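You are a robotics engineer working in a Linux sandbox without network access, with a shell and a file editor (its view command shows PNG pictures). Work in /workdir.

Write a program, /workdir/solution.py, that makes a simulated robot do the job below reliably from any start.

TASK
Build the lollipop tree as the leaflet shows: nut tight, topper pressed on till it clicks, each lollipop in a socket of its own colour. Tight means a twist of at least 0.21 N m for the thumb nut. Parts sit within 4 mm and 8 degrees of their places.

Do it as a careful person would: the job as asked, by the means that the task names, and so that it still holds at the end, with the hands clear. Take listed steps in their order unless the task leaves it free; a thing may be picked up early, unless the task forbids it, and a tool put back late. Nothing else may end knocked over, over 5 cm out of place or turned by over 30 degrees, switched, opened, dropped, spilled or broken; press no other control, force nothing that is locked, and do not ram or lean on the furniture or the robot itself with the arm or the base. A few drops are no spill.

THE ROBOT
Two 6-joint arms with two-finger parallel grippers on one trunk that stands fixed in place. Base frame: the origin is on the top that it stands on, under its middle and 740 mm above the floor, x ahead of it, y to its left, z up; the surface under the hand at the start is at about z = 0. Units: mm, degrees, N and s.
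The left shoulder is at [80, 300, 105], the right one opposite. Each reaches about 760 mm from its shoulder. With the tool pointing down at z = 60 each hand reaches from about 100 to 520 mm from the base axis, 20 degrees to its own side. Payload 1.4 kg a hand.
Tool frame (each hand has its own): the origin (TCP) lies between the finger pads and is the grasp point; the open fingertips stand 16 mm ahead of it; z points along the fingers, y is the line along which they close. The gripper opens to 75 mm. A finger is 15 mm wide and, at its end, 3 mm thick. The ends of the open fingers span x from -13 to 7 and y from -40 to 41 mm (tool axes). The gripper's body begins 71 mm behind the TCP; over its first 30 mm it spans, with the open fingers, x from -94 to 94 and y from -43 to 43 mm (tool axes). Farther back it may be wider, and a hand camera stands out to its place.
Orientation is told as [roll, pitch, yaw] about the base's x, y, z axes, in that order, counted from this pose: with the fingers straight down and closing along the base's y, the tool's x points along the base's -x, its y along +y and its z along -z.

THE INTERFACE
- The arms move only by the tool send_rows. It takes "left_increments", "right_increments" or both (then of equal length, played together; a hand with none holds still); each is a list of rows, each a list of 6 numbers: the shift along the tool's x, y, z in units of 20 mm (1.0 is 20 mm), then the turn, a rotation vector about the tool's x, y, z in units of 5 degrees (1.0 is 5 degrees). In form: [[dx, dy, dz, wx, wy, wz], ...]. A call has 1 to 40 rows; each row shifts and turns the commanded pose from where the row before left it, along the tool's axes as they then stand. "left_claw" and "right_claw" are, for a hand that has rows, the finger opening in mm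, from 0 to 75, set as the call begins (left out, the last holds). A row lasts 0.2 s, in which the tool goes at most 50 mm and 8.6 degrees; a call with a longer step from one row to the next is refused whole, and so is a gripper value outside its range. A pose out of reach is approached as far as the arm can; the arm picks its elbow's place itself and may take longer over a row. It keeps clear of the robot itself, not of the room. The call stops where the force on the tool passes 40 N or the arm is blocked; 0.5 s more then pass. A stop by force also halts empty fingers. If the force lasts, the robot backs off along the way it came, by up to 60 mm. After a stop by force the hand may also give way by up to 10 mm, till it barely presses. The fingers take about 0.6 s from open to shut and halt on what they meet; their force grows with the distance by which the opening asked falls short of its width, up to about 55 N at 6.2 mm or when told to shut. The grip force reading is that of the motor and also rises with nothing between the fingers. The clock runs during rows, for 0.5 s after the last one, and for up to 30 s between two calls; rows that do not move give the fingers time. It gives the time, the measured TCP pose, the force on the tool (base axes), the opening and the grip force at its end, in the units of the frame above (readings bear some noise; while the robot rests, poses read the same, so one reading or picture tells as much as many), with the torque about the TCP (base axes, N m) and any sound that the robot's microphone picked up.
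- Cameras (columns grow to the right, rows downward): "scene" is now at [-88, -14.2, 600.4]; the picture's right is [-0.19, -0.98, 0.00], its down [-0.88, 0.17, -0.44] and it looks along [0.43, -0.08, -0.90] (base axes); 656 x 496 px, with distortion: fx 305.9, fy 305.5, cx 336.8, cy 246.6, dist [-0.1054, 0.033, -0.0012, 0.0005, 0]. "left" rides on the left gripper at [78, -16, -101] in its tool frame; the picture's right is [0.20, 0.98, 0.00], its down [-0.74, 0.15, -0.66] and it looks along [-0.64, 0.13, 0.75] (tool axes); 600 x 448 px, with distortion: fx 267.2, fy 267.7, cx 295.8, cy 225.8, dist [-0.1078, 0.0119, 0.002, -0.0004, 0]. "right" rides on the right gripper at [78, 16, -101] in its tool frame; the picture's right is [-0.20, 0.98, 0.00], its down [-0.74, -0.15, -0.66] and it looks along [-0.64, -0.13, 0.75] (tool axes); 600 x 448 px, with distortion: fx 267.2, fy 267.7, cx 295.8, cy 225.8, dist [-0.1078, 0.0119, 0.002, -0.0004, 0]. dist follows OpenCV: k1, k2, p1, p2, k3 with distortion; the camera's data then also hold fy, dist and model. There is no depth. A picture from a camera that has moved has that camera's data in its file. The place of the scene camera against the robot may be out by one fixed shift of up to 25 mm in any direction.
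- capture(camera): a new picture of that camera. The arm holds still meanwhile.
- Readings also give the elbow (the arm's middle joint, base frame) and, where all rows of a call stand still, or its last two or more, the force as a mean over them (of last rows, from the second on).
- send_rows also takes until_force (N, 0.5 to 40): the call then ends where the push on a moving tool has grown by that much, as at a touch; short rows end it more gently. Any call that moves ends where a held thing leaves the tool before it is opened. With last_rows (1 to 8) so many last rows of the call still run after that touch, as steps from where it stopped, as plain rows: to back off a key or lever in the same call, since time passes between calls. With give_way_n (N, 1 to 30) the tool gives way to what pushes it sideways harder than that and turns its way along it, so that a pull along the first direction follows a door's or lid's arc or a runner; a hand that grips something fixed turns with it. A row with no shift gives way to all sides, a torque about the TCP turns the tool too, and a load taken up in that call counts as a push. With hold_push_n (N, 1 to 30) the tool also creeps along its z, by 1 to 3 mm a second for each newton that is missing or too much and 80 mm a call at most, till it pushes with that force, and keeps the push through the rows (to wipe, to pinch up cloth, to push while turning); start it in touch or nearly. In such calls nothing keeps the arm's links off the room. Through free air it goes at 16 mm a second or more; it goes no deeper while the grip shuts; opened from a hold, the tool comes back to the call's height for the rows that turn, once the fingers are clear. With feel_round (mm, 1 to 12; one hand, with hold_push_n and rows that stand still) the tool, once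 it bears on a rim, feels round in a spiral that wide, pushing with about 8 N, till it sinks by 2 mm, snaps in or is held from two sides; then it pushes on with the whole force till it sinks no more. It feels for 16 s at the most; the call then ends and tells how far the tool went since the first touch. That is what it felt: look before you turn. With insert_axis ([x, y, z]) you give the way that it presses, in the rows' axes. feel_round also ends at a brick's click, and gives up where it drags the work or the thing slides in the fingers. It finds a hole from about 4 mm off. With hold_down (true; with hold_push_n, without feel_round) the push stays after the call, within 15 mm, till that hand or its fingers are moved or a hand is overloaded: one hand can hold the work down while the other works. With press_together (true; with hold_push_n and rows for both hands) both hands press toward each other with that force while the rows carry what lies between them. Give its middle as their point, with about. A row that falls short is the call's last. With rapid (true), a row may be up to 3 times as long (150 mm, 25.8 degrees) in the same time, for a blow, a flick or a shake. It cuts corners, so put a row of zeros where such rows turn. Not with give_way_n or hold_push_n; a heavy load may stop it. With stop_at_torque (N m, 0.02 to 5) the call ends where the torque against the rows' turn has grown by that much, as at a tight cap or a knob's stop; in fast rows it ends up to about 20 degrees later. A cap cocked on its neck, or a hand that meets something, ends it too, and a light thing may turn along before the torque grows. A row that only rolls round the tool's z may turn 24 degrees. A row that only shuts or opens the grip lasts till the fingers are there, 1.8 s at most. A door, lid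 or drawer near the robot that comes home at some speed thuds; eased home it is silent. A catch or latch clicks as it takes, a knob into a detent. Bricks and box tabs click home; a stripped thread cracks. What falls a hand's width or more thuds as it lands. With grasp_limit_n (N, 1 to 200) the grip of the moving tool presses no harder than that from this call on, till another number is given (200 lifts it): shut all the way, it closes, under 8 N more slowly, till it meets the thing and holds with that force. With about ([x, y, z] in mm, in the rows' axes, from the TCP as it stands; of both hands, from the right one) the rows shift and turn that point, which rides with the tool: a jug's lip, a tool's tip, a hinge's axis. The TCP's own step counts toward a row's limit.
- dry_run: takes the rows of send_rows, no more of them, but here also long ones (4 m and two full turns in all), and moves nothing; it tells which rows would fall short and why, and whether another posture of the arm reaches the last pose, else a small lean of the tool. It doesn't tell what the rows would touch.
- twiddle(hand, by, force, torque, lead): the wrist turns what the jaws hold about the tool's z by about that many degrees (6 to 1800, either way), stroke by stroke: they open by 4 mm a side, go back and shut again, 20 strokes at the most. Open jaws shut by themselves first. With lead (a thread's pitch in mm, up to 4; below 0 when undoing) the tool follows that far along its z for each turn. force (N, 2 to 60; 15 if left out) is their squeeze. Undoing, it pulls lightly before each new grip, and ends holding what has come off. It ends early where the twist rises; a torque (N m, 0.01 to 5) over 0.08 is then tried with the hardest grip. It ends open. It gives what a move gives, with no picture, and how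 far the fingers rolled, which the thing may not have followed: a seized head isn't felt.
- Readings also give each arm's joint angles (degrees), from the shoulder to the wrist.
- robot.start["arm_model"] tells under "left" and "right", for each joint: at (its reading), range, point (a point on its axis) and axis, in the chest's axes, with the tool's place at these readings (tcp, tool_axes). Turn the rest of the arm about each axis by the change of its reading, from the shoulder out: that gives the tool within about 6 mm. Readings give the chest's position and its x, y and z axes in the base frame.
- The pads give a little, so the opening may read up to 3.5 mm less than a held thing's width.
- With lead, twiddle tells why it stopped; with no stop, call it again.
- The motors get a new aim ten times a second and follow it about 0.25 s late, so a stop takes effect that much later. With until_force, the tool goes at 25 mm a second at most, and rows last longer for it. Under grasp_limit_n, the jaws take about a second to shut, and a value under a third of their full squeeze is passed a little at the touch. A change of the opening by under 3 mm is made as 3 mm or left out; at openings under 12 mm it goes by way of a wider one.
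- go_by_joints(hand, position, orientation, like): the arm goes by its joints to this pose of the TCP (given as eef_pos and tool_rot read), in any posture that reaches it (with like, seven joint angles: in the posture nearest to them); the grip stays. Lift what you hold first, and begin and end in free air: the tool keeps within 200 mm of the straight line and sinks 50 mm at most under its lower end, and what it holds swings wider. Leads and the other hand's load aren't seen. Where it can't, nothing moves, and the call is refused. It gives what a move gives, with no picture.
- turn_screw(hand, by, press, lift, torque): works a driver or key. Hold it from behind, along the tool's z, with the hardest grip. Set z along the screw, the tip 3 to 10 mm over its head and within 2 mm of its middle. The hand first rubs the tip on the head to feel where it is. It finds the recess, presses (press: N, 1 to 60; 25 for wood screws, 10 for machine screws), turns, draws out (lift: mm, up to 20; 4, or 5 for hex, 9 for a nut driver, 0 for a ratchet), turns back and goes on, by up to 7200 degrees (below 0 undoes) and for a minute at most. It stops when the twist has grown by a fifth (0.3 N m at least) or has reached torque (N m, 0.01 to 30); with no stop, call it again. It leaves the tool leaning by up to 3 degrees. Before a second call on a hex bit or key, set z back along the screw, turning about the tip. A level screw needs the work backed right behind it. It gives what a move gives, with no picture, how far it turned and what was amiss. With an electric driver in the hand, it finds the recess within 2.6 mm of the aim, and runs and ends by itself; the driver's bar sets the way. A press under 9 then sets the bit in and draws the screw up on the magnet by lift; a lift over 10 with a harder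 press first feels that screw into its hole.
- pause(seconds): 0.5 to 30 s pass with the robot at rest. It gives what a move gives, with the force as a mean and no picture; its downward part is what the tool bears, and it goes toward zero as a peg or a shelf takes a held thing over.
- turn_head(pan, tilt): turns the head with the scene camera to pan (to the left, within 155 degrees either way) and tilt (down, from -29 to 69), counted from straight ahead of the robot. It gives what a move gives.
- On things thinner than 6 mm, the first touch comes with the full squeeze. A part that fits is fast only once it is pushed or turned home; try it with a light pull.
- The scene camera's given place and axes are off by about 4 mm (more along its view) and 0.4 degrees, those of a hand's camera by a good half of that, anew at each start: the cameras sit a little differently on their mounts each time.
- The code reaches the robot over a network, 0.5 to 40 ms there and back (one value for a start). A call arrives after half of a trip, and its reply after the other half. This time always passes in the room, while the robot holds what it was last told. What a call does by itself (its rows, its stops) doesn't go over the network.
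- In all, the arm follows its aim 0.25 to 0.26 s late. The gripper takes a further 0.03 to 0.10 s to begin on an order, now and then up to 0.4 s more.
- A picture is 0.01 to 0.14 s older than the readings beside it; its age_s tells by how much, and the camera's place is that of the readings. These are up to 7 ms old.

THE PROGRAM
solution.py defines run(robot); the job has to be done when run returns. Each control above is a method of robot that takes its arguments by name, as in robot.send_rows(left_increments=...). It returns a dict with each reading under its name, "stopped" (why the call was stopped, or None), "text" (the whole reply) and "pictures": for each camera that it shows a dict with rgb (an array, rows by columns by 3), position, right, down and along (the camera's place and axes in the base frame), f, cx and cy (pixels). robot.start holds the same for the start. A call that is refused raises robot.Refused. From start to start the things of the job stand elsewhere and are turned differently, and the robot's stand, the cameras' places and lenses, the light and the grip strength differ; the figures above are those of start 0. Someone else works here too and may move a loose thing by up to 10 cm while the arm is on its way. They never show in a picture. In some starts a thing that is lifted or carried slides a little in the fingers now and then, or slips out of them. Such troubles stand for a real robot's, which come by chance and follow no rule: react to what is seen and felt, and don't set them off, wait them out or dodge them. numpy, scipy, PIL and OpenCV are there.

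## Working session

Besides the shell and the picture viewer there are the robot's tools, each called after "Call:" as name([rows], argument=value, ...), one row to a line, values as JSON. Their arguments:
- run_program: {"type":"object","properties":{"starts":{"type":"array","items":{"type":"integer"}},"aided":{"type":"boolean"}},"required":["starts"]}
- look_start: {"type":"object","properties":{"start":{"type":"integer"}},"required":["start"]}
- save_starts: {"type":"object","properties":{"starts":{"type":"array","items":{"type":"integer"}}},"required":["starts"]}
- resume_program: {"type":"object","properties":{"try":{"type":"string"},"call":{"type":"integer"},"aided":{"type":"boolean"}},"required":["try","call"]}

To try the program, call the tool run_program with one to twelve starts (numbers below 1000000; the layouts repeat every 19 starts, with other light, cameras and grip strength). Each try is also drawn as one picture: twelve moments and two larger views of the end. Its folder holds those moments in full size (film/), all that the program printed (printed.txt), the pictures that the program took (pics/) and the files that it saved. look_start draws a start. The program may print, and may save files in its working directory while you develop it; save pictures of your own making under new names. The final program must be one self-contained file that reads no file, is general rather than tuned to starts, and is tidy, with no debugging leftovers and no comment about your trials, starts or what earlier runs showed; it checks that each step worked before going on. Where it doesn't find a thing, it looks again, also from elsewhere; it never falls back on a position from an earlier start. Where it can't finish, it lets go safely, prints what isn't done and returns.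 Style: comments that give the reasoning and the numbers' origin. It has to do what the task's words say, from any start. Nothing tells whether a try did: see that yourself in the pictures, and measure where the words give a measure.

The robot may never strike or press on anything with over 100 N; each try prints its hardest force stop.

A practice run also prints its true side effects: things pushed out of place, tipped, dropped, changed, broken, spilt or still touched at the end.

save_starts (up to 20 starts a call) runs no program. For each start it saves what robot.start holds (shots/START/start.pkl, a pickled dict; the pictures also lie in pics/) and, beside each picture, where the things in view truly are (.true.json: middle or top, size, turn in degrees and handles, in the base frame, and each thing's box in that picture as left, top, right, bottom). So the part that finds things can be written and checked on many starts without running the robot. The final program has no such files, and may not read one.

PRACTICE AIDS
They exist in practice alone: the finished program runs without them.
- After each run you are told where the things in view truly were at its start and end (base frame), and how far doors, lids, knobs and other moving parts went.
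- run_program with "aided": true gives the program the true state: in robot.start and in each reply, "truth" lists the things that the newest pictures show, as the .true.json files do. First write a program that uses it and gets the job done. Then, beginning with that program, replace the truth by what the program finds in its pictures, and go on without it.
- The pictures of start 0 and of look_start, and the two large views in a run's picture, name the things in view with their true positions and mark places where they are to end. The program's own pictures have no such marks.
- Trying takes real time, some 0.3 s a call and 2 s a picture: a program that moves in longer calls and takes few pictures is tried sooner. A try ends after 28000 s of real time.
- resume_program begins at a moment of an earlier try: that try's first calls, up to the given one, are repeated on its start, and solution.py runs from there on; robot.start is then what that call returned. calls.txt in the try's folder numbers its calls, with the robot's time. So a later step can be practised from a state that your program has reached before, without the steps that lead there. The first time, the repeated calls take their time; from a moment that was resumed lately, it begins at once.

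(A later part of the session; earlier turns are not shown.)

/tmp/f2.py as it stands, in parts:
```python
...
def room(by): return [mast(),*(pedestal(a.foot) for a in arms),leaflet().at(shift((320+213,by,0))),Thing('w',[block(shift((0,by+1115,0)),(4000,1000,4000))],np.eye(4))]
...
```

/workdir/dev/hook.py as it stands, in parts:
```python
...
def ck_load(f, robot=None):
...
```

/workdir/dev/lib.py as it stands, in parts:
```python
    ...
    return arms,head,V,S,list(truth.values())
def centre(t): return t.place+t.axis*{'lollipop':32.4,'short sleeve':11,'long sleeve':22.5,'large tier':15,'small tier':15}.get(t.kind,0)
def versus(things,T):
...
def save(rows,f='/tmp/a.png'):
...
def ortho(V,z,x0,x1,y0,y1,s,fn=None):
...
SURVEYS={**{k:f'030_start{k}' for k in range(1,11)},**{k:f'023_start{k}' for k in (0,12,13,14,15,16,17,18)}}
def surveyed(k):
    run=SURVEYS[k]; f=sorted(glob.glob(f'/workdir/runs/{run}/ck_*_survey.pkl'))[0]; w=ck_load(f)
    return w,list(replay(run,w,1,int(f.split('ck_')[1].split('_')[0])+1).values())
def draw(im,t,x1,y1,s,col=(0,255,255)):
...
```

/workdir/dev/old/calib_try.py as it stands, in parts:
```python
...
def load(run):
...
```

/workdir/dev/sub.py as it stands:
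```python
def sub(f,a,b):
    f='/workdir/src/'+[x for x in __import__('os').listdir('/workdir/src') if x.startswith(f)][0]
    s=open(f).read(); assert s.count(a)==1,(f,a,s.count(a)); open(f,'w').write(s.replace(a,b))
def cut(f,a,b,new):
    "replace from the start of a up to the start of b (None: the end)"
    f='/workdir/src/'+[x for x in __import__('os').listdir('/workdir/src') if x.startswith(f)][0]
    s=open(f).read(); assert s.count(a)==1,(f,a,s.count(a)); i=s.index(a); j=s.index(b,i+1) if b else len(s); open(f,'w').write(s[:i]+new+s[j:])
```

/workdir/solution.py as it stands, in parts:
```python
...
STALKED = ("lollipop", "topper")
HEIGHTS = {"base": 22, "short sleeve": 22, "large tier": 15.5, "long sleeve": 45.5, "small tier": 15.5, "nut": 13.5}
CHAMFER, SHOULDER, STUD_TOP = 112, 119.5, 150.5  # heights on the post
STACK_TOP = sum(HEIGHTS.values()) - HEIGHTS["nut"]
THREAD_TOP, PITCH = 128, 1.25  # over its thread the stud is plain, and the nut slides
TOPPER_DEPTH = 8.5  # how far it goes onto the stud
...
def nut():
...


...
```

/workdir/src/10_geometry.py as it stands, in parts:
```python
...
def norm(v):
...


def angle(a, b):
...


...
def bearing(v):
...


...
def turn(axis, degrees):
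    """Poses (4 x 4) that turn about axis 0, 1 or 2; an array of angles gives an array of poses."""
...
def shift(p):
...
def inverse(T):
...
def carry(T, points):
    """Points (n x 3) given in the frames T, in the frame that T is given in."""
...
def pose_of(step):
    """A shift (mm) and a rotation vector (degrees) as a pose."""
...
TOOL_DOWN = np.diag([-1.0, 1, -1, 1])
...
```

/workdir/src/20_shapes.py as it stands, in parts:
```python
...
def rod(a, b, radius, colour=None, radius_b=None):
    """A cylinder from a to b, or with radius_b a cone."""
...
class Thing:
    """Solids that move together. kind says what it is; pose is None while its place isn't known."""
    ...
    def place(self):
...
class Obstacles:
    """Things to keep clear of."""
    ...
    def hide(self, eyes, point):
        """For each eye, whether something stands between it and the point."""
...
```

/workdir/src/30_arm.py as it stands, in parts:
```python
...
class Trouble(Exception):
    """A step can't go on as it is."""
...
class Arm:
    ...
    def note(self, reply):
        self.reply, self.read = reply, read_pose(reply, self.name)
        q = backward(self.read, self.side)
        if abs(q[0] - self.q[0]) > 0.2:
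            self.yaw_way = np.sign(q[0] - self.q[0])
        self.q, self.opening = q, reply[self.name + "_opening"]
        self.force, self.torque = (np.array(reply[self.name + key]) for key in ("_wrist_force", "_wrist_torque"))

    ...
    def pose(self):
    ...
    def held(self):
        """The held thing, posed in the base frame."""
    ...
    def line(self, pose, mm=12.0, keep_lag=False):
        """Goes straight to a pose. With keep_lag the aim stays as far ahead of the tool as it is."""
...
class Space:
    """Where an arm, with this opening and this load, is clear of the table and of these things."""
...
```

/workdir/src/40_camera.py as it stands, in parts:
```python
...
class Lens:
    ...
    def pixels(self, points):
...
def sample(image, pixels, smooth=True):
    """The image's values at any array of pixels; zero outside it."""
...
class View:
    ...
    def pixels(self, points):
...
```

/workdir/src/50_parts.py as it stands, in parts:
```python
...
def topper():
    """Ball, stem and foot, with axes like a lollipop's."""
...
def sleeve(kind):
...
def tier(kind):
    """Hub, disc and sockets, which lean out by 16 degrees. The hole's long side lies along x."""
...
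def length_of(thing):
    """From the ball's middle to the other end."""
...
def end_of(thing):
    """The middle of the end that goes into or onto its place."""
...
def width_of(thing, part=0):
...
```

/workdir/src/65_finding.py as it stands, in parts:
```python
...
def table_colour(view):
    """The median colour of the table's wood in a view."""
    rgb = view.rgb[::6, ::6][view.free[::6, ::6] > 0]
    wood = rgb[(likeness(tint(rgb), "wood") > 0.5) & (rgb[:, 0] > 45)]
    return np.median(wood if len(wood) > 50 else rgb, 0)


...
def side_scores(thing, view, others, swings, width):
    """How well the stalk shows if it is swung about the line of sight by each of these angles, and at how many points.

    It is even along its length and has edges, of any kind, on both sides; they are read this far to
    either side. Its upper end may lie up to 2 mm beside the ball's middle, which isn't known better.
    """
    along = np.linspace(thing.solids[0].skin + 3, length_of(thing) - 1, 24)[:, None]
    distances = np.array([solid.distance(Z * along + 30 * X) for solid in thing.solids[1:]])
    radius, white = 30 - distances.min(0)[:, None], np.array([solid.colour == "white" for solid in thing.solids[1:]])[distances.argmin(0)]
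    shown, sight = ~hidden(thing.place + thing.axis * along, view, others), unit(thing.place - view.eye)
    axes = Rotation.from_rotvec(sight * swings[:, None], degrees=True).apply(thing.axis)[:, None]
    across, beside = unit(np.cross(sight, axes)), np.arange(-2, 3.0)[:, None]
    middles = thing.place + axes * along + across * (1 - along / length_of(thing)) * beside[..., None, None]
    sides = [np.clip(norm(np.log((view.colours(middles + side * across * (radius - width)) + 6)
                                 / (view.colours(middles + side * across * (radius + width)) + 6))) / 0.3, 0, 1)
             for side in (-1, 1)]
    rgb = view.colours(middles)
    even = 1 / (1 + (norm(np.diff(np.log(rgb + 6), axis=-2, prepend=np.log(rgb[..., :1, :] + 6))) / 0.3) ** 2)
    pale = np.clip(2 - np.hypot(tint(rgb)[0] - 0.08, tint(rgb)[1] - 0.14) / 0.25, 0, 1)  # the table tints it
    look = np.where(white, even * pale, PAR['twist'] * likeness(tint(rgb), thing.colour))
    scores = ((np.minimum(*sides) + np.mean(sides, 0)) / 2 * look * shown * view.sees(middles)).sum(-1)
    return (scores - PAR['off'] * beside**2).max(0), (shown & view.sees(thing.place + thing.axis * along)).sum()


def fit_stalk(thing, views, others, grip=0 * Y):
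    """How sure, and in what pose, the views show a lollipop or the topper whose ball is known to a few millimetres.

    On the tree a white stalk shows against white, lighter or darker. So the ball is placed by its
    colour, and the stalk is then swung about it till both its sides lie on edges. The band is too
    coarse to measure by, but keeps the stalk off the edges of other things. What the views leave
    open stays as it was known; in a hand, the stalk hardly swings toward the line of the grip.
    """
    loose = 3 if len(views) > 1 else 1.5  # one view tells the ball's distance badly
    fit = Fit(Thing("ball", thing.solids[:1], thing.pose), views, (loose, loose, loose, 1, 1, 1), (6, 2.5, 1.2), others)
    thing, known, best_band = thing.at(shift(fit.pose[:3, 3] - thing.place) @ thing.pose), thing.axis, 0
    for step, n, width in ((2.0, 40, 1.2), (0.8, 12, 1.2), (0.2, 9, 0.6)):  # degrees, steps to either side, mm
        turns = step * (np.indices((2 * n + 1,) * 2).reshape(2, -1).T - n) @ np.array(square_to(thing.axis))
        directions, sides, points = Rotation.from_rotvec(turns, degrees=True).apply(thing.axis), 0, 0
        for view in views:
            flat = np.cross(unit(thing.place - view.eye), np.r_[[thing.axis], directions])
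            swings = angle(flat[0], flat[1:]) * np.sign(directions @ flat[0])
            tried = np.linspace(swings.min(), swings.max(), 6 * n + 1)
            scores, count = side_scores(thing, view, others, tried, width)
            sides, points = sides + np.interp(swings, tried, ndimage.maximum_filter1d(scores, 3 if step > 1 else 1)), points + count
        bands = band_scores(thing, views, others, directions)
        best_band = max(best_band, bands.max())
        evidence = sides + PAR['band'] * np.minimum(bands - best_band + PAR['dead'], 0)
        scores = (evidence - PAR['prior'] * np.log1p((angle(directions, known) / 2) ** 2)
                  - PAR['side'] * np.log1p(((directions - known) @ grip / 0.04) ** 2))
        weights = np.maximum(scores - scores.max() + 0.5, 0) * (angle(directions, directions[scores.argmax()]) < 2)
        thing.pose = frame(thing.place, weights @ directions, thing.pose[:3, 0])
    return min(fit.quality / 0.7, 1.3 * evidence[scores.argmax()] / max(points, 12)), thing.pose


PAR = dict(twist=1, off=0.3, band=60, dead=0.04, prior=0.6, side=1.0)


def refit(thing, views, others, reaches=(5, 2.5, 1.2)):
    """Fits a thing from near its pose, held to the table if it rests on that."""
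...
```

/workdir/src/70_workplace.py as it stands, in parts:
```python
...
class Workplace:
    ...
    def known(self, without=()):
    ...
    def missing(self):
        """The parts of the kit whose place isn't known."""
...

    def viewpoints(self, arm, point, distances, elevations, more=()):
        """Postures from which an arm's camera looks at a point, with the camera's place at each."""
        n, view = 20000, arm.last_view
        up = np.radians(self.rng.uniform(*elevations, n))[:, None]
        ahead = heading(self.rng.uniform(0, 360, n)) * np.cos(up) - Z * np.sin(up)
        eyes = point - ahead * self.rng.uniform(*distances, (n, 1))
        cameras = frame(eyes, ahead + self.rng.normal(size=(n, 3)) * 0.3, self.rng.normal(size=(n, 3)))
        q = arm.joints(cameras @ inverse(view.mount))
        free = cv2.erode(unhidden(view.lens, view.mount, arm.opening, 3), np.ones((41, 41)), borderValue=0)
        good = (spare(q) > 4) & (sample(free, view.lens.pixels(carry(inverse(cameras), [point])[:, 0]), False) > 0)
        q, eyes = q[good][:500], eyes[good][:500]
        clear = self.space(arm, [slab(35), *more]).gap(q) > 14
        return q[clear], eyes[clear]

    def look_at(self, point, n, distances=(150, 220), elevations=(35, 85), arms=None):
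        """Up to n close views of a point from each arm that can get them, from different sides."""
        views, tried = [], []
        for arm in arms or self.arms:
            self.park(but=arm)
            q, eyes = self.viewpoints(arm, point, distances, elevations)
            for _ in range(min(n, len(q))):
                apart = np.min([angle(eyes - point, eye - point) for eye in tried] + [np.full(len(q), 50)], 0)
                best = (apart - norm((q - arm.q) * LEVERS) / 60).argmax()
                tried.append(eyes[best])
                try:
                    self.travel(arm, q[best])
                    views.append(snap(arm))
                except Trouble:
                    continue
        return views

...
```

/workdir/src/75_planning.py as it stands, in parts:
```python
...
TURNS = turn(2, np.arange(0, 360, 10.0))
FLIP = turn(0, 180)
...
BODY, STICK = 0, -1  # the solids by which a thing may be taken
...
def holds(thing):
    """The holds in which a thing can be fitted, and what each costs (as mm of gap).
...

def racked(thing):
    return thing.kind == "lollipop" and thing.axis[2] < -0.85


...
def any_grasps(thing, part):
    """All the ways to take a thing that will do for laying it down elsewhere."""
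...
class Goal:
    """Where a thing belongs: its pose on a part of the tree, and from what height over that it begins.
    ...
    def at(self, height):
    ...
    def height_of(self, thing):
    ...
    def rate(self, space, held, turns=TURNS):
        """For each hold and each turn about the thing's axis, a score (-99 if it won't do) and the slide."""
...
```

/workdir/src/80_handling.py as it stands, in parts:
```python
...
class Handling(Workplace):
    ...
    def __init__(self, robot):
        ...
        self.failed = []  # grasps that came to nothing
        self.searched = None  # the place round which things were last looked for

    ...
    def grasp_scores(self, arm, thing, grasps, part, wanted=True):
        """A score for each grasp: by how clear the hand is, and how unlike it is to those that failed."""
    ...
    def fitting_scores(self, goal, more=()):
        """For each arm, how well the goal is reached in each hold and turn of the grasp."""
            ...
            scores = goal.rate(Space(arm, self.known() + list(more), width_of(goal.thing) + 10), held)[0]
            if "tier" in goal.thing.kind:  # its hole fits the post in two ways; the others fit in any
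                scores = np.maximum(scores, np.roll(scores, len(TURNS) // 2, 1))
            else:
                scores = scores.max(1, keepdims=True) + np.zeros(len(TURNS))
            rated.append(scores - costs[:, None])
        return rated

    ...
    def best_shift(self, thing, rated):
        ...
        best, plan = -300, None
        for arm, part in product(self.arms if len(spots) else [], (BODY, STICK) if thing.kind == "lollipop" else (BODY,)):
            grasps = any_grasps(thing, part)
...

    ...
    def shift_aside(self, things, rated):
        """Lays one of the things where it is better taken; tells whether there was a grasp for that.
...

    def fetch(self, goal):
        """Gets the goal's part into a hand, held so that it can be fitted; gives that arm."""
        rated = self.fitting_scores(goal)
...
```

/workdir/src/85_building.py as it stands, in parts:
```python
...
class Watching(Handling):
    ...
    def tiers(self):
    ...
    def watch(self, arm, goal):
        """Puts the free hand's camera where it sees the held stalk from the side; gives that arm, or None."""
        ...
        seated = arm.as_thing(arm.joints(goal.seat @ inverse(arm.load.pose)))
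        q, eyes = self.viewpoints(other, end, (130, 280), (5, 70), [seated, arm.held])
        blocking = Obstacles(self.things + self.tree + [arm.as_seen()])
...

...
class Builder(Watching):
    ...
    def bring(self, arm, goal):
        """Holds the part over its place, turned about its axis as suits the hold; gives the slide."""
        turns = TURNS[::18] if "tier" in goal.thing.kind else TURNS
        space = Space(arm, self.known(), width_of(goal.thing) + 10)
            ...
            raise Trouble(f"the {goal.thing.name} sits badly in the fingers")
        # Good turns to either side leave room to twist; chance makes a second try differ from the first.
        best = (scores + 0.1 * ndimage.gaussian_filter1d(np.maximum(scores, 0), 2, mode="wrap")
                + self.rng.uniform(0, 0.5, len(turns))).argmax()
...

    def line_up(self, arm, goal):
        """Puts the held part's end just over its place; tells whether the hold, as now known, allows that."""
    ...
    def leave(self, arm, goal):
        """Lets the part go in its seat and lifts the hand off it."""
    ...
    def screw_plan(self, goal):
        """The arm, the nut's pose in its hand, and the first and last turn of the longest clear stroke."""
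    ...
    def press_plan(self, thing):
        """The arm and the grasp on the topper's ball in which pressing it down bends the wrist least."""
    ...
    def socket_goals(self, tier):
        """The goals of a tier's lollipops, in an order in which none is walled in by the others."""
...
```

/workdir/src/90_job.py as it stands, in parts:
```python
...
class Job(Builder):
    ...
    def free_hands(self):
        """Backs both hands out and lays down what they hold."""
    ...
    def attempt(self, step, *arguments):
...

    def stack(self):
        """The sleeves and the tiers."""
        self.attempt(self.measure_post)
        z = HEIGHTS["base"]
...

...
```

View /tmp/a.png

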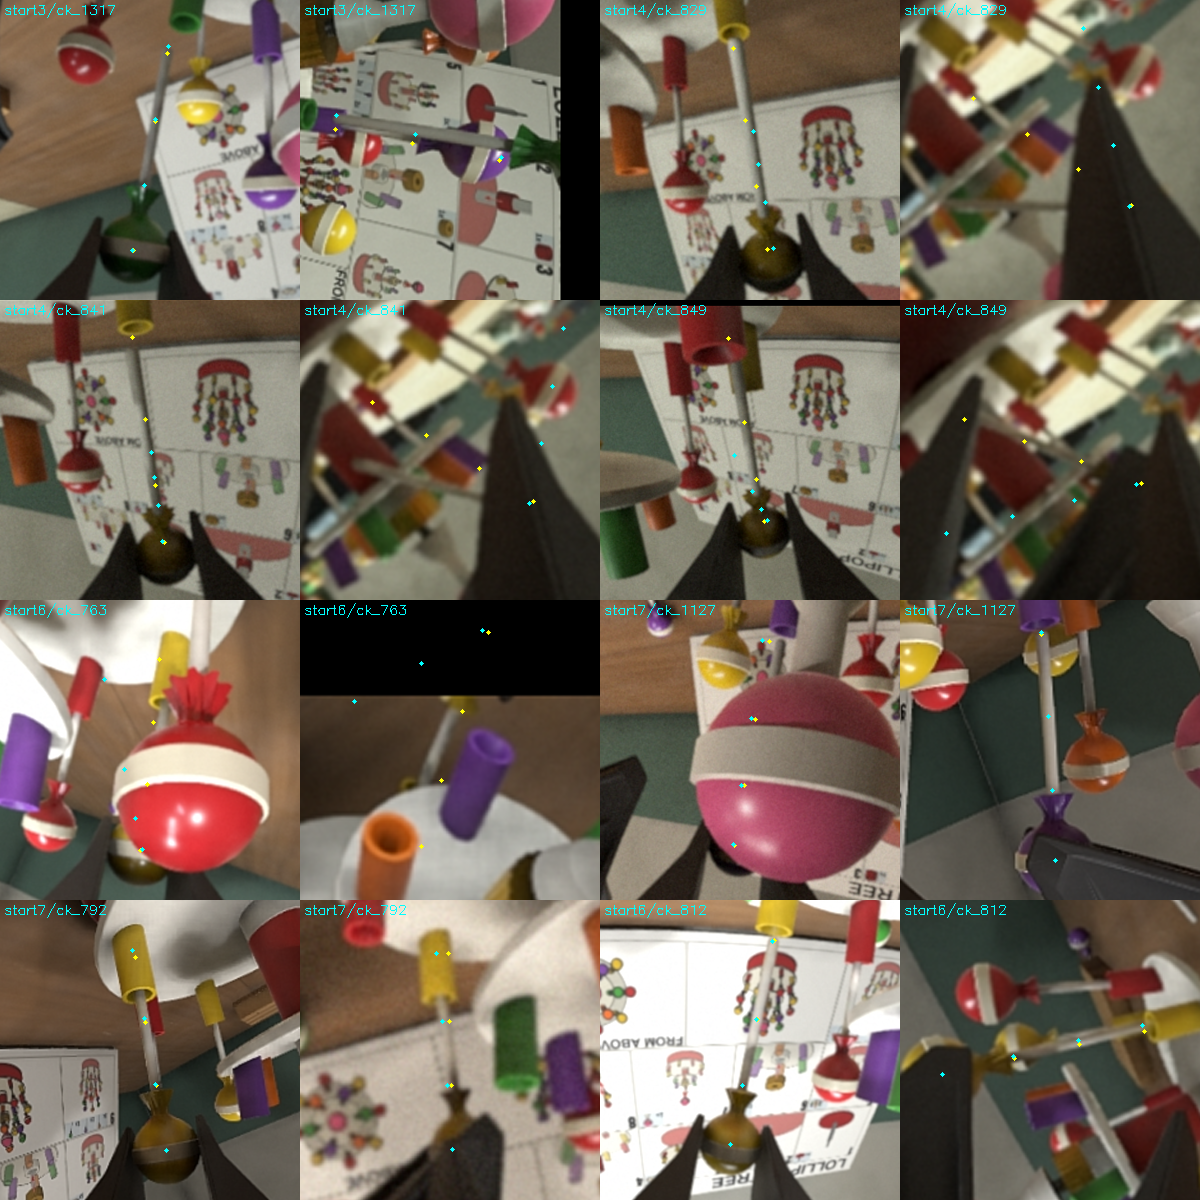

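```bash
cd /workdir; cat > /tmp/e2.py <<'E'
exec(open('/workdir/dev/sub.py').read())
sub('65',"PAR['twist'] * likeness","likeness")
sub('65',"PAR['off'] * beside**2","0.3 * beside**2")
sub('65',"""        evidence = sides + PAR['band'] * np.minimum(bands - best_band + PAR['dead'], 0)
        scores = (evidence - PAR['prior'] * np.log1p((angle(directions, known) / 2) ** 2)
                  - PAR['side'] * np.log1p(((directions - known) @ grip / 0.04) ** 2))
""","""        evidence = sides + 60 * np.minimum(bands - best_band + 0.04, 0)  # counted in points of the stalk
        scores = (evidence - 0.8 * np.log1p((angle(directions, known) / 2) ** 2)
                  - np.log1p(((directions - known) @ grip / 0.04) ** 2))
""")
sub('65',"""PAR = dict(twist=1, off=0.3, band=60, dead=0.04, prior=0.6, side=1.0)


""","")
sub('70','''    def viewpoints(self, arm, point, distances, elevations, more=()):
        """Postures from which an arm's camera looks at a point, with the camera's place at each."""
        n, view = 20000, arm.last_view
''','''    def viewpoints(self, arm, points, distances, elevations, more=()):
        """Postures in which an arm's camera has all these points in its picture, with the camera's place at each."""
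        n, view = 20000, arm.last_view
''')
sub('70',"eyes = point - ahead *","eyes = np.mean(points, 0) - ahead *")
sub('70',"(sample(free, view.lens.pixels(carry(inverse(cameras), [point])[:, 0]), False) > 0)","sample(free, view.lens.pixels(carry(inverse(cameras), points)), False).all(1)")
sub('70',"self.viewpoints(arm, point, distances, elevations)","self.viewpoints(arm, [point], distances, elevations)")
sub('85',"q, eyes = self.viewpoints(other, end, (130, 280), (5, 70), [seated, arm.held])","q, eyes = self.viewpoints(other, [arm.held.place, end - 40 * goal.out], (130, 280), (5, 70), [seated, arm.held])")
sub('85','''        # Good turns to either side leave room to twist; chance makes a second try differ from the first.
''','''        if goal.mark:  # the hand's camera should see the stalk and its place
            eyes = (goal.at(goal.start) @ turns @ inverse(arm.load.pose) @ arm.last_view.mount)[:, :3, 3]
            end = end_of(arm.load.at(goal.at(goal.start)))
            scores = scores + sum(2.5 * ~Obstacles(self.tree).hide(eyes, end + up * goal.out) for up in (0, 25))
        # Good turns to either side leave room to twist; chance makes a second try differ from the first.
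''')
E
python /tmp/e2.py
cat > /tmp/t9.py <<'E'
exec(open('/workdir/dev/lib.py').read())
F=sorted(glob.glob('/workdir/runs/030_*/ck_*_over.pkl'),key=lambda f:(f.split('/')[3],int(f.split('ck_')[1].split('_')[0])))
import builtins
out=[]
def log(*a): out.append(a)
for f in F[::7]:
    w=ck_load(f); arm,goal,watchers=w.dev
    if goal.height_of(arm.held)<20: continue
    w.travel=lambda a,q:None; out.clear(); t0=time.time(); w.watch(arm,goal)
    eyes = (goal.at(goal.start) @ TURNS @ inverse(arm.load.pose) @ arm.last_view.mount)[:, :3, 3]; end=end_of(arm.load.at(goal.at(goal.start)))
    sc=goal.rate(Space(arm,w.known(),width_of(goal.thing)+10),arm.load.pose[None])[0][0]; vis=sum(1*~Obstacles(w.tree).hide(eyes,end+up*goal.out) for up in(0,25))
    print(f[18:-9],out[-1][1:],round(time.time()-t0,1),''.join(str(v) if s>0 else '.' for s,v in zip(sc,vis)))
E
python /tmp/t9.py
```

```text
start2/ck_491 (61, np.float64(0.7615193208379047), array([-154.2 , -112.53,   92.61])) 0.4 22222.......................22222222
start2/ck_589 (14, np.float64(0.6350997591387177), array([ 175.32, -187.49,   84.63])) 0.4 222222222.......................1222
start2/ck_737 (30, np.float64(0.7236106582391045), array([-141.23,  162.71,  131.71])) 0.4 220.............................2222
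start2/ck_803 (65, np.float64(0.7250292466830588), array([-213.91,   10.49,  124.84])) 0.4 22222222.........................222
start2/ck_919 (55, np.float64(0.7282940171362837), array([-139.89, -124.85,   62.74])) 0.4 2200..10......................222222
start2/ck_1030 (39, np.float64(0.8675774449636212), array([-118.6 ,   81.87,   78.57])) 0.3 0................................222
start2/ck_1177 (81, np.float64(0.4827723224699825), array([ -68.33, -192.9 ,   50.66])) 0.3 22222222.......................22222
start2/ck_1251 (47, np.float64(0.41366789003988713), array([ -56.69, -213.34,   61.29])) 0.3 2222...2..........................22
start2/ck_1364 (96, np.float64(0.6526252476576925), array([-196.21, -105.81,   76.06])) 0.3 222.......................22222..222
start3/ck_635 (50, np.float64(0.44020708308963213), array([ -51.95, -149.25,  139.43])) 0.3 2222222.........................0222
start3/ck_717 (71, np.float64(0.4526912206669939), array([-154.74,  164.57,   94.2 ])) 0.3 2220............................2222
start3/ck_863 (38, np.float64(0.7250589264872405), array([-108.84, -180.83,   54.39])) 0.3 2221............................2222
start3/ck_1287 (83, np.float64(0.5089601227841505), array([-22.56, 177.5 ,  38.91])) 0.3 222200......................22222222
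start3/ck_1383 (80, np.float64(0.47225854385987687), array([-135.94,  153.4 ,   54.38])) 0.3 2222222....................222222222
start4/ck_625 (22, np.float64(0.676938290606841), array([184.48, 145.11,  79.52])) 0.3 2221........................22222222
start4/ck_701 (53, np.float64(0.7156165139337254), array([-192.13, -159.28,   79.61])) 0.3 2.................................22
start4/ck_829 (12, np.float64(0.6191823342683009), array([ 97.42, 233.35,  90.04])) 0.3 22........................1......222
start4/ck_932 (29, np.float64(0.541973107575816), array([-186.9 , -117.27,  160.52])) 0.3 22222222......................222222
start4/ck_1109 (47, np.float64(0.47787411982600214), array([ 91.49, 212.61,  45.14])) 0.2 2222........................22222222
start4/ck_1181 (5, np.float64(0.4070841396630806), array([104.39, 236.39,  43.11])) 0.2 2.......................22.....2...2
start4/ck_1273 (14, np.float64(0.4668723239290161), array([-101.36, -203.68,   52.16])) 0.2 22222222222......................222
start6/ck_498 (56, np.float64(0.7161307035313104), array([   1.02, -252.45,   76.96])) 0.2 22222............................022
start6/ck_600 (17, np.float64(0.3137254372760331), array([104.41,   3.81, 212.2 ])) 0.3 222222..........................2222
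start6/ck_710 (15, np.float64(0.49742917140659204), array([  11.53, -254.7 ,   66.39])) 0.3 0..................................0
start6/ck_781 (7, np.float64(0.21254087871586685), array([  -4.82, -202.5 ,  194.7 ])) 0.3 00.................................1
start6/ck_879 (27, np.float64(0.41227050338879473), array([  16.17, -218.14,   64.38])) 0.3 222222.21.........................22
start6/ck_954 (15, np.float64(0.3165610505599376), array([161.91,   4.07, 234.05])) 0.3 222222222222...................22222
start7/ck_556 (19, np.float64(0.6634910655602845), array([ 162.33, -178.33,   65.49])) 0.3 22....2.........................0222
start7/ck_598 (31, np.float64(0.5339161666175442), array([  33.55, -129.83,  230.01])) 0.3 2....2.........................02222
start7/ck_694 (16, np.float64(0.5337793911319724), array([109.51,  50.27, 210.73])) 0.3 222222..........................2222
start7/ck_769 (52, np.float64(0.713001510127457), array([-229.75,  -32.38,   64.77])) 0.3 2222222211......................2222
start7/ck_972 (45, np.float64(0.8232561161870222), array([-159.41,  138.58,   50.53])) 0.3 ...................................2
start7/ck_1127 (73, np.float64(0.4948098733269654), array([-115.92, -175.1 ,   37.04])) 0.3 00...22........................2...1
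start8/ck_530 (47, np.float64(0.5480629914573577), array([ -49.33, -181.67,  221.1 ])) 0.3 22222...........................1222
start9/ck_566 (31, np.float64(0.7668426335639823), array([-79.76, 130.72,  98.84])) 0.2 22222......................222222222
```

```bash
cd /workdir; sed -i 's/n, view = 20000, arm.last_view/n, view = 50000, arm.last_view/' src/70_workplace.py; cat dev/mock.py; ls /tmp/*.pkl | head -50
```

```text
import pickle,sys,time
class Mock:
    """kinematic stand-in that shows the start's pictures"""
    class Refused(Exception): pass
    def __init__(s,n,G):
        s.G=G; s.start=pickle.load(open(f'/workdir/shots/{n}/start.pkl','rb')); s.r=dict(s.start); s.T={h:G['read_pose'](s.start,h) for h in('left','right')}; s.r['clock']=0
        s.M={h:G['inverse'](s.T[h])@G['frame'](s.start['pictures'][h]['position'],s.start['pictures'][h]['along'],s.start['pictures'][h]['right']) for h in s.T}
    def send_rows(s,**k):
        G=s.G; np=G['np']
        for h in s.T:
            rows=k.get(h+'_increments',[]); assert len(rows)<=40
            for r in rows:
                r=np.array(r)*[20,20,20,5,5,5]; assert G['norm'](r[:3])<50 and G['norm'](r[3:])<8.6,r
                s.T[h]=s.T[h]@G['pose_of'](r); s.r['clock']+=.2
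                assert G['spare'](G['backward'](s.T[h],1 if h=='left' else -1))>-2
            s.r[h+'_eef_pos']=s.T[h][:3,3].copy(); s.r[h+'_tool_rot']=G['Rotation'].from_matrix((s.T[h]@G['TOOL_DOWN'])[:3,:3]).as_euler('xyz',degrees=True)
            if h+'_claw' in k: s.r[h+'_opening']=k[h+'_claw']
        s.r['clock']+=.5; s.r['stopped']=None; s.r['text']=''
        return dict(s.r)
    def turn_head(s,**k): return dict(s.r)
    def capture(s,camera):
        p=dict(s.start['pictures'][camera])
        if camera in s.T:
            C=s.T[camera]@s.M[camera]; p.update(position=C[:3,3],right=C[:3,0],down=C[:3,1],along=C[:3,2])
        return {'pictures':{camera:p}}
if __name__=='__main__':
    import os; G={}; exec(open('/workdir/solution.py').read(),G); G['calibrate']=lambda *a:0; os.chdir('/tmp')
    for n in sys.argv[1:]: G['run'](Mock(int(n),G))
/tmp/ba2_003_start0.pkl
/tmp/ba2_003_start19.pkl
/tmp/ba_003_start0.pkl
/tmp/ba_003_start19.pkl
/tmp/cal2_006_start0.pkl
/tmp/cal2_006_start1.pkl
/tmp/cal2_006_start10.pkl
/tmp/cal2_006_start11.pkl
/tmp/cal2_006_start2.pkl
/tmp/cal2_006_start3.pkl
/tmp/cal2_006_start4.pkl
/tmp/cal2_006_start5.pkl
/tmp/cal2_006_start6.pkl
/tmp/cal2_006_start7.pkl
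/tmp/cal2_006_start8.pkl
/tmp/cal2_006_start9.pkl
/tmp/cal3_006_start0.pkl
/tmp/cal3_006_start1.pkl
/tmp/cal3_006_start10.pkl
/tmp/cal3_006_start11.pkl
/tmp/cal3_006_start2.pkl
/tmp/cal3_006_start3.pkl
/tmp/cal3_006_start4.pkl
/tmp/cal3_006_start5.pkl
/tmp/cal3_006_start6.pkl
/tmp/cal3_006_start7.pkl
/tmp/cal3_006_start8.pkl
/tmp/cal3_006_start9.pkl
/tmp/cal4_0.pkl
/tmp/cal4_1.pkl
/tmp/cal4_10.pkl
/tmp/cal4_11.pkl
/tmp/cal4_2.pkl
/tmp/cal4_3.pkl
/tmp/cal4_4.pkl
/tmp/cal4_5.pkl
/tmp/cal4_6.pkl
/tmp/cal4_7.pkl
/tmp/cal4_8.pkl
/tmp/cal4_9.pkl
/tmp/cal_003_start0.pkl
/tmp/cal_003_start19.pkl
/tmp/cal_004_start3.pkl
/tmp/dim.pkl
/tmp/drop10.pkl
/tmp/drop5.pkl
/tmp/drop9.pkl
/tmp/dry.pkl
/tmp/grip.pkl
/tmp/log.pkl
```

```bash
cd /workdir; cat > dev/dry.py <<'E'
"""whole plan on a surveyed layout, with a kinematic robot and perfect sight"""
exec(open('/workdir/dev/lib.py').read())
import traceback
class Fake:
    class Refused(Exception): pass
    def __init__(s,w): s.w=w; s.r=dict(w.arms[1].reply); s.T={a.name:a.read.copy() for a in w.arms}; s.width=0; s.n=0; s.r['clock']=0
    def send_rows(s,**k):
        s.n+=1
        for h in s.T:
            rows=k.get(h+'_increments',[]); assert len(rows)<=40
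            for r in rows:
                r=np.array(r)*[20,20,20,5,5,5]; assert norm(r[:3])<50 and norm(r[3:])<8.6,r
                s.T[h]=s.T[h]@pose_of(r); s.r['clock']+=.2
            s.r[h+'_eef_pos']=s.T[h][:3,3].copy(); s.r[h+'_tool_rot']=Rotation.from_matrix((s.T[h]@TOOL_DOWN)[:3,:3]).as_euler('xyz',degrees=True)
            s.r[h+'_wrist_force']=[0,0,0]
            if h+'_claw' in k: s.r[h+'_opening']=k[h+'_claw'] or s.width
        s.r['stopped']=None; s.r['text']=''
        return dict(s.r)
EV=[]
def log(*a): EV.append(a)
def snap(arm): return arm.last_view
def ready(w):
    w.play=12; w.__dict__.setdefault('searched',None); w.__dict__.setdefault('failed',[]); R=Fake(w)
    for a in w.arms: a.robot=R; a.width=0; a.aim=a.read
    pick=w.pick
    def p(arm,thing,grasp,part=BODY):
        R.width=width_of(thing,part); ok=pick(arm,thing,grasp,part); EV.append(('pick',thing.name,part,ok,thing.place.round())); return ok
    w.pick=p; w.finds_as_known=lambda t,v:True
    def search(near=None): raise Trouble('search')
    w.search=search
    return R
def put(w,goal):
    n=len(EV); t0=time.time()
    try:
        arm=w.fetch(goal); w.bring(arm,goal)
        if goal.mark: w.watch(arm,goal)
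        assert w.line_up(arm,goal); arm.line(goal.at(15 if not goal.mark else 0)@inverse(arm.load.pose)); w.leave(arm,goal); r=''
    except Trouble as e:
        r='FAIL '+str(e)+str([f.name for f in traceback.extract_tb(e.__traceback__)][1:])
        try: w.free_hands()
        except Trouble as e: r+=' +'+str(e)
        w.tree.append(goal.thing.at(goal.seat))
    ev=EV[n:]; picks=[e for e in ev if e[0]=='pick']; nw=any(e[0]=='watch' and isinstance(e[-1],str) for e in ev)
    if r or len(picks)>1 or nw or time.time()-t0>25: print('  ',goal.thing.name,r,[(e[1][:8],e[2],e[3],e[4].tolist()) for e in picks],'nowatch'*nw,round(time.time()-t0),flush=True)
def whole(w):
    z=HEIGHTS['base']
    for thing in sleeve('short sleeve'),tier('large tier'),sleeve('long sleeve'),tier('small tier'):
        put(w,Goal(thing,w.tree[0],shift(z*Z),STUD_TOP+5-z,(0,12,25,40))); z+=HEIGHTS[thing.kind]
    put(w,Goal(nut(),w.tree[0],shift(THREAD_TOP*Z),STUD_TOP+4-THREAD_TOP,(0,12)))
    w.screw_plan(Goal(nut(),w.tree[0],shift(STACK_TOP*Z),STUD_TOP+8-STACK_TOP)); w.tree[-1].pose=w.tree[0].pose@shift(STACK_TOP*Z)
    upper,thing=w.tiers[1],topper(); hub=HEIGHTS[upper.kind]
    put(w,Goal(thing,upper,shift(Z*(hub+STUD_TOP-STACK_TOP-TOPPER_DEPTH+length_of(thing)))@FLIP,TOPPER_DEPTH+4,mark=rod(Z*hub,Z*(hub+13),16,'brass')))
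    w.press_plan(w.tree[-1])
    for t in w.tiers:
        for g in w.socket_goals(t): put(w,g)
if __name__=='__main__':
  for k in map(int,sys.argv[1:]):
    run=SURVEYS[k]; w=ck_load(sorted(glob.glob(f'/workdir/runs/{run}/ck_*_survey.pkl'))[0]); R=ready(w); t0=time.time(); print('layout',k,[t.name for t in w.missing()],flush=True)
    w.tree[0].pose=w.tree[0].pose@turn(2,37*k)
    try: whole(w)
    except Exception: print(traceback.format_exc()[-700:])
    print('  cpu',round(time.time()-t0),'clock',round(R.r['clock']),flush=True)
E
(timeout 560 python dev/dry.py 1 3 5 > /tmp/d0.txt 2>&1 & timeout 560 python dev/dry.py 7 6 8 > /tmp/d1.txt 2>&1; wait); cat /tmp/d0.txt /tmp/d1.txt
```

```text
layout 1 []
   topper  [('topper', 0, True, [534.0, -447.0, 20.0]), ('topper', 0, True, [336.0, -381.0, 20.0])]  1
   yellow lollipop  [('yellow l', 0, True, [100.0, -421.0, 13.0]), ('yellow l', 0, True, [127.0, -508.0, 13.0])]  2
   red lollipop  [('red loll', 0, True, [411.0, -263.0, 13.0]), ('red loll', 0, True, [402.0, -55.0, 13.0])]  2
   purple lollipop  [('purple l', 0, True, [544.0, -539.0, 13.0]), ('purple l', 0, True, [418.0, -349.0, 13.0])]  2
   green lollipop  [('green lo', 0, True, [443.0, 121.0, 13.0]), ('green lo', 0, True, [515.0, 259.0, 13.0])]  2
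   purple lollipop  [('purple l', -1, True, [455.0, 240.0, 13.0]), ('purple l', 0, True, [504.0, 226.0, 13.0])]  3
  cpu 25 clock 746
layout 3 []
   topper  [('topper', 0, True, [363.0, -409.0, 20.0]), ('topper', 0, True, [377.0, -424.0, 20.0])]  2
   yellow lollipop  [('yellow l', 0, True, [473.0, 171.0, 13.0]), ('yellow l', 0, True, [387.0, 215.0, 13.0])]  4
   yellow lollipop  [('yellow l', -1, True, [124.0, -222.0, 13.0]), ('yellow l', 0, True, [194.0, -134.0, 13.0])]  3
   red lollipop  [('red loll', 0, True, [367.0, 514.0, 13.0]), ('red loll', 0, True, [379.0, 501.0, 13.0])]  6
   red lollipop  [('red loll', 0, True, [106.0, -50.0, 13.0]), ('red loll', 0, True, [178.0, -116.0, 13.0])]  5
   yellow lollipop  [('yellow l', 0, True, [258.0, -257.0, 13.0]), ('yellow l', 0, True, [257.0, -487.0, 13.0])]  2
   red lollipop  [('red loll', 0, True, [444.0, 389.0, 13.0]), ('red loll', 0, True, [432.0, 379.0, 13.0])]  4
   red lollipop  [('red loll', 0, True, [204.0, -356.0, 13.0]), ('red loll', 0, True, [204.0, -477.0, 13.0])]  2
   orange lollipop  [('orange l', 0, True, [516.0, -280.0, 13.0]), ('orange l', 0, True, [503.0, -250.0, 13.0])]  4
   orange lollipop  [('orange l', 0, True, [330.0, -241.0, 13.0]), ('orange l', 0, True, [344.0, -175.0, 13.0])]  3
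  cpu 43 clock 784
layout 5 []
   topper  [('topper', 0, True, [429.0, -122.0, 20.0]), ('topper', 0, True, [319.0, -40.0, 20.0])]  2
   red lollipop  [('red loll', 0, True, [483.0, -479.0, 13.0]), ('red loll', 0, True, [430.0, -346.0, 13.0])]  3
   yellow lollipop  [('yellow l', 0, True, [146.0, 225.0, 13.0]), ('yellow l', 0, True, [195.0, 126.0, 13.0])]  2
   red lollipop  [('red loll', 0, True, [362.0, -704.0, 13.0]), ('red loll', 0, True, [219.0, -435.0, 13.0])]  2
   green lollipop  [('green lo', 0, True, [347.0, -366.0, 13.0]), ('green lo', 0, True, [289.0, -357.0, 13.0])]  2
   purple lollipop  [('purple l', 0, True, [521.0, 227.0, 13.0]), ('purple l', 0, True, [488.0, 203.0, 13.0])]  2
  cpu 25 clock 805
layout 7 []
   topper  [('topper', 0, True, [446.0, 74.0, 20.0]), ('topper', 0, True, [350.0, -3.0, 20.0])]  2
   red lollipop  [('red loll', 0, True, [571.0, -148.0, 13.0]), ('red loll', 0, True, [516.0, -292.0, 13.0])]  2
   yellow lollipop  [('yellow l', 0, True, [313.0, 646.0, 13.0]), ('yellow l', 0, True, [76.0, 510.0, 13.0])]  2
   green lollipop  [('green lo', 0, True, [462.0, -0.0, 13.0]), ('green lo', 0, True, [220.0, -84.0, 13.0])]  4
   green lollipop  [('green lo', 0, True, [362.0, 220.0, 13.0]), ('green lo', 0, True, [455.0, 46.0, 13.0])]  3
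   orange lollipop  [('orange l', -1, True, [432.0, -164.0, 13.0]), ('orange l', 0, True, [490.0, -239.0, 13.0])]  2
   purple lollipop  [('purple l', 0, True, [484.0, -84.0, 13.0]), ('purple l', 0, True, [484.0, -140.0, 13.0])]  2
  cpu 32 clock 770
layout 6 []
   red lollipop  [('red loll', 0, True, [57.0, 535.0, 13.0]), ('red loll', 0, True, [113.0, 519.0, 13.0])]  6
   yellow lollipop  [('yellow l', 0, True, [441.0, 497.0, 13.0]), ('yellow l', 0, True, [183.0, 130.0, 13.0])]  4
   red lollipop  [('red loll', 0, True, [96.0, -31.0, 13.0]), ('red loll', 0, True, [232.0, 54.0, 13.0])]  5
   red lollipop  [('red loll', 0, True, [495.0, 470.0, 13.0]), ('red loll', 0, True, [413.0, 473.0, 13.0])]  3
   red lollipop  [('red loll', 0, True, [435.0, -61.0, 13.0]), ('red loll', 0, True, [436.0, -195.0, 13.0])]  2
   yellow lollipop  [('yellow l', 0, True, [564.0, -142.0, 13.0]), ('yellow l', 0, True, [437.0, -249.0, 13.0])]  2
   purple lollipop  [('purple l', 0, True, [385.0, 67.0, 13.0]), ('purple l', 0, True, [395.0, 31.0, 13.0])]  3
   purple lollipop  [('purple l', 0, True, [435.0, 663.0, 13.0]), ('purple l', 0, True, [401.0, 478.0, 13.0])]  2
   green lollipop  [('green lo', 0, True, [454.0, 318.0, 13.0]), ('green lo', 0, True, [420.0, 343.0, 13.0])]  3
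  cpu 39 clock 781
layout 8 []
   topper  [('topper', 0, True, [601.0, -289.0, 20.0]), ('topper', 0, True, [425.0, -439.0, 20.0])]  2
   yellow lollipop  [('yellow l', 0, True, [493.0, -407.0, 13.0]), ('yellow l', 0, True, [491.0, -463.0, 13.0])]  5
   yellow lollipop  [('yellow l', 0, True, [609.0, 332.0, 13.0]), ('yellow l', 0, True, [463.0, 432.0, 13.0])]  3
   yellow lollipop  [('yellow l', 0, True, [447.0, -3.0, 13.0]), ('yellow l', 0, True, [422.0, -99.0, 13.0])]  2
   red lollipop  [('red loll', -1, True, [309.0, -353.0, 13.0]), ('red loll', 0, True, [260.0, -434.0, 13.0])]  2
   green lollipop  [('green lo', 0, True, [77.0, -48.0, 13.0]), ('green lo', 0, True, [164.0, -117.0, 13.0])]  4
   orange lollipop  [('orange l', 0, True, [509.0, -286.0, 13.0]), ('orange l', 0, True, [474.0, -275.0, 13.0])]  2
   green lollipop  [('green lo', 0, True, [455.0, 140.0, 13.0]), ('green lo', 0, True, [437.0, 94.0, 13.0])]  3
   purple lollipop  [('purple l', 0, True, [463.0, 236.0, 13.0]), ('purple l', 0, True, [467.0, 382.0, 13.0])]  2
  cpu 33 clock 795
```

```bash
cd /workdir; sed -i 's/if r or len(picks)>1 or nw or/if r or len(picks)>2 or nw or/' dev/dry.py; (timeout 570 python dev/dry.py 0 2 4 9 10 12 > /tmp/d0.txt 2>&1 & timeout 570 python dev/dry.py 13 14 15 16 17 18 > /tmp/d1.txt 2>&1; wait); cat /tmp/d0.txt /tmp/d1.txt
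```

```text
layout 0 []
   long sleeve FAIL the long sleeve sits badly in the fingers['bring'] [('long sle', 0, True, [307.0, 425.0, -0.0])]  1
  cpu 21 clock 664
layout 2 []
  cpu 27 clock 718
layout 4 []
  cpu 27 clock 748
layout 9 []
  cpu 33 clock 769
layout 10 []
  cpu 31 clock 721
layout 12 []
  cpu 21 clock 664
layout 13 []
  cpu 25 clock 728
layout 14 []
   yellow lollipop FAIL the yellow lollipop couldn't be found or taken['fetch'] [('green lo', 0, True, [382.0, -291.0, 13.0])]  5
  cpu 41 clock 841
layout 15 []
  cpu 32 clock 785
layout 16 []
  cpu 29 clock 755
layout 17 ['topper']
   topper FAIL search['fetch', 'search'] []  0
  cpu 29 clock 730
layout 18 []
  cpu 28 clock 723
```

```bash
cd /workdir; cat > /tmp/t10.py <<'E'
__name__='x'; exec(open('/workdir/dev/dry.py').read())
k=0; w=ck_load(sorted(glob.glob(f'/workdir/runs/{SURVEYS[k]}/ck_*_survey.pkl'))[0]); R=ready(w)
z=22
for thing in sleeve('short sleeve'),tier('large tier'):
    put(w,Goal(thing,w.tree[0],shift(z*Z),STUD_TOP+5-z,(0,12,25,40))); z+=HEIGHTS[thing.kind]
goal=Goal(sleeve('long sleeve'),w.tree[0],shift(z*Z),STUD_TOP+5-z,(0,12,25,40))
rated=w.fitting_scores(goal); print([r[:,0].round(1) for r in rated],w.tree[0].place)
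print([t.pose for t in w.things if t.name=='long sleeve'])
arm=w.fetch(goal); print(arm.name,arm.load.pose,angle(arm.load.axis,Z)); print(holds(goal.thing)[0][np.argmin(norm((holds(goal.thing)[0]-arm.load.pose).reshape(-1,16)))])
k=14; w=ck_load(sorted(glob.glob(f'/workdir/runs/{SURVEYS[k]}/ck_*_survey.pkl'))[0]); w.tree[0].pose=w.tree[0].pose@turn(2,37*k)
w,V=surveyed(14); im=ortho(V,13,-50,650,-650,650,0.9).astype(np.uint8).copy()
for t in w.things+w.tree: draw(im,t,650,650,0.9)
save([[im]]); print([(t.name,t.place.round(),round(bearing(t.axis))) for t in w.things if t.colour=='yellow'])
E
python /tmp/t10.py
```

```text
[array([  17. , -100.7, -100. , -100. , -100.7,   17.8,   17.3,   10.7,   11.5,   11.5,   10.7]), array([  17.5,   18.3, -100. , -100. ,   17.3,   17.8,   17.3,   10.7,   11.5,   11.5,   10.7])] [309.82 -72.38   0.05]
[array([[  0.96,   0.26,   0.  , 306.99],
       [ -0.26,   0.96,   0.  , 425.22],
       [  0.  ,  -0.  ,   1.  ,  -0.05],
       [  0.  ,   0.  ,   0.  ,   1.  ]])]
left [[  0.87  -0.23   0.44 -18.17]
 [ -0.25  -0.97   0.    -0.  ]
 [  0.42  -0.11  -0.9   45.22]
 [  0.     0.     0.     1.  ]] 154.00127170475864
[[ -0.9    0.     0.44 -18.18]
 [  0.     1.     0.     0.  ]
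 [ -0.44   0.    -0.9   45.23]
 [  0.     0.     0.     1.  ]]
[('yellow lollipop', array([131., 244.,  13.]), -20), ('yellow lollipop', array([ 336., -661.,   13.]), 166), ('yellow lollipop', array([96., 72., 13.]), -79), ('yellow lollipop', array([ 417., -172.,   13.]), 27)]
```

View /tmp/a.png

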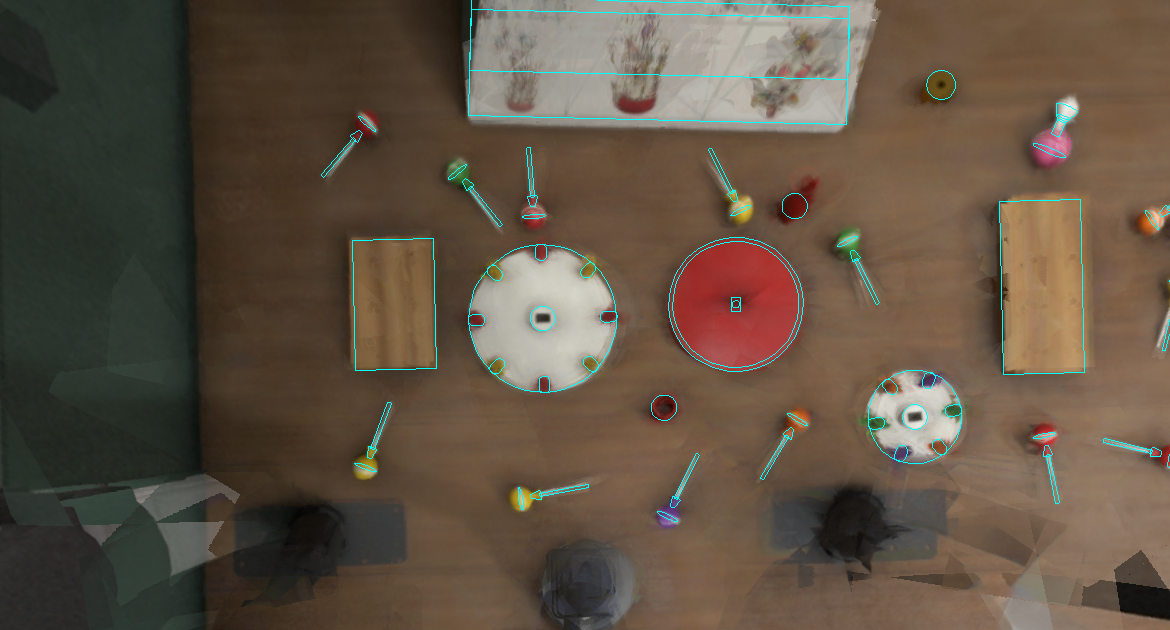

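```bash
cd /workdir; cat > /tmp/e3.py <<'E'
exec(open('/workdir/dev/sub.py').read())
sub('80','''            if "tier" in goal.thing.kind:  # its hole fits the post in two ways; the others fit in any
                scores = np.maximum(scores, np.roll(scores, len(TURNS) // 2, 1))
            else:
                scores = scores.max(1, keepdims=True) + np.zeros(len(TURNS))
''','''            if "tier" in goal.thing.kind:  # its hole fits the post in two ways
                scores = np.maximum(scores, np.roll(scores, len(TURNS) // 2, 1))
            else:  # any turn will do; the fewer are clear, the less the hold may differ from the one meant
                scarce = np.array([0, 30, 12, 4, 1, 0])[np.minimum((scores > 0).sum(1), 5)]
                scores = (scores.max(1) - scarce)[:, None] + np.zeros(len(TURNS))
''')
sub('85','turns = TURNS[::18] if "tier" in goal.thing.kind else TURNS','turns = turn(2, np.arange(0, 360, 180 if "tier" in goal.thing.kind else 5))')
sub('85','ndimage.gaussian_filter1d(np.maximum(scores, 0), 2, mode="wrap")','ndimage.gaussian_filter1d(np.maximum(scores, 0), 4, mode="wrap")')
sub('80','''    def fetch(self, goal):
''','''    def walled_in(self):
        """The lollipops, and the topper, that no hand could take once the tree is up."""
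        crown = Thing("crown", [rod(40 * Z, 145 * Z, 108), rod(145 * Z, 215 * Z, 80)], self.tree[0].pose)
        near = [thing for thing in self.things if thing.kind in STALKED and norm(thing.place - crown.place) < 260]
        self.room.append(crown)
        walled = [thing for thing in near if all(self.grasp_scores(arm, thing, any_grasps(thing, part), part).max() < -20
                                                 for arm, part in product(self.arms, handles(thing)))]
        self.room.remove(crown)
        return walled

    def fetch(self, goal):
''')
sub('80','(BODY, STICK) if thing.kind == "lollipop" else (BODY,)):','handles(thing)):')
sub('75','''def racked(thing):''','''def handles(thing):
    return (BODY, STICK) if thing.kind == "lollipop" else (BODY,)


def racked(thing):''')
sub('90','''    def stack(self):
        """The sleeves and the tiers."""
''','''    def make_room(self):
        """Lays aside what would be out of reach later."""
        for _ in range(8):
            if not self.shift_aside(self.walled_in(), None):
                break

    def stack(self):
        """The sleeves and the tiers."""
        self.attempt(self.make_room)
''')
E
python /tmp/e3.py; sed -i "s/^def whole(w):/def whole(w):\n    n=len(EV); t0=time.time(); w.make_room(); print('   room',[(e[1],e[2],e[3],e[4].tolist()) for e in EV[n:] if e[0]=='pick'],[e[1].round() for e in EV[n:] if e[0]=='laid'],[t.name for t in w.walled_in()],round(time.time()-t0))/" dev/dry.py
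(timeout 570 python dev/dry.py 0 1 2 3 4 5 6 7 8 > /tmp/d0.txt 2>&1 & timeout 570 python dev/dry.py 9 10 12 13 14 15 16 17 18 > /tmp/d1.txt 2>&1; wait); cat /tmp/d0.txt /tmp/d1.txt
```

```text
layout 0 []
   room [] [] [] 2
  cpu 21 clock 624
layout 1 []
   room [] [] [] 1
  cpu 31 clock 736
layout 2 []
   room [('topper', 0, True, [426.0, 120.0, 20.0])] [array([205., -91.,  20.])] [] 3
   yellow lollipop FAIL no clear way for the arm['fetch', 'p', 'pick', 'reach', 'park', 'travel', 'go', 'route'] []  4
  cpu 33 clock 690
layout 3 []
   room [] [] [] 1
  cpu 46 clock 802
layout 4 []
   room [] [] [] 2
  cpu 29 clock 735
layout 5 []
   room [('topper', 0, True, [429.0, -122.0, 20.0])] [array([161.,  34.,  20.])] [] 3
  cpu 25 clock 769
layout 6 []
   room [('green lollipop', 0, True, [454.0, 318.0, 13.0])] [array([191., -17.,  13.])] [] 4
  cpu 38 clock 777
layout 7 []
   room [('topper', 0, True, [446.0, 74.0, 20.0])] [array([129., -54.,  20.])] [] 4
  cpu 43 clock 780
layout 8 []
   room [('yellow lollipop', 0, True, [447.0, -3.0, 13.0])] [array([ 134., -104.,   13.])] [] 2
  cpu 32 clock 800
layout 9 []
   room [] [] [] 2
  cpu 34 clock 768
layout 10 []
   room [('red lollipop', 0, True, [422.0, 115.0, 13.0])] [array([149., -42.,  13.])] [] 4
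  cpu 38 clock 722
layout 12 []
   room [] [] [] 1
  cpu 22 clock 691
layout 13 []
   room [] [] [] 1
  cpu 32 clock 729
layout 14 []
   room [('yellow lollipop', 0, True, [417.0, -172.0, 13.0])] [array([180.,   6.,  13.])] [] 4
  cpu 47 clock 864
layout 15 []
   room [] [] [] 0
  cpu 32 clock 764
layout 16 []
   room [] [] [] 1
  cpu 31 clock 721
layout 17 ['topper']
   room [] [] [] 1
   topper FAIL search['fetch', 'search'] []  0
  cpu 37 clock 744
layout 18 []
   room [] [] [] 2
  cpu 29 clock 746
```

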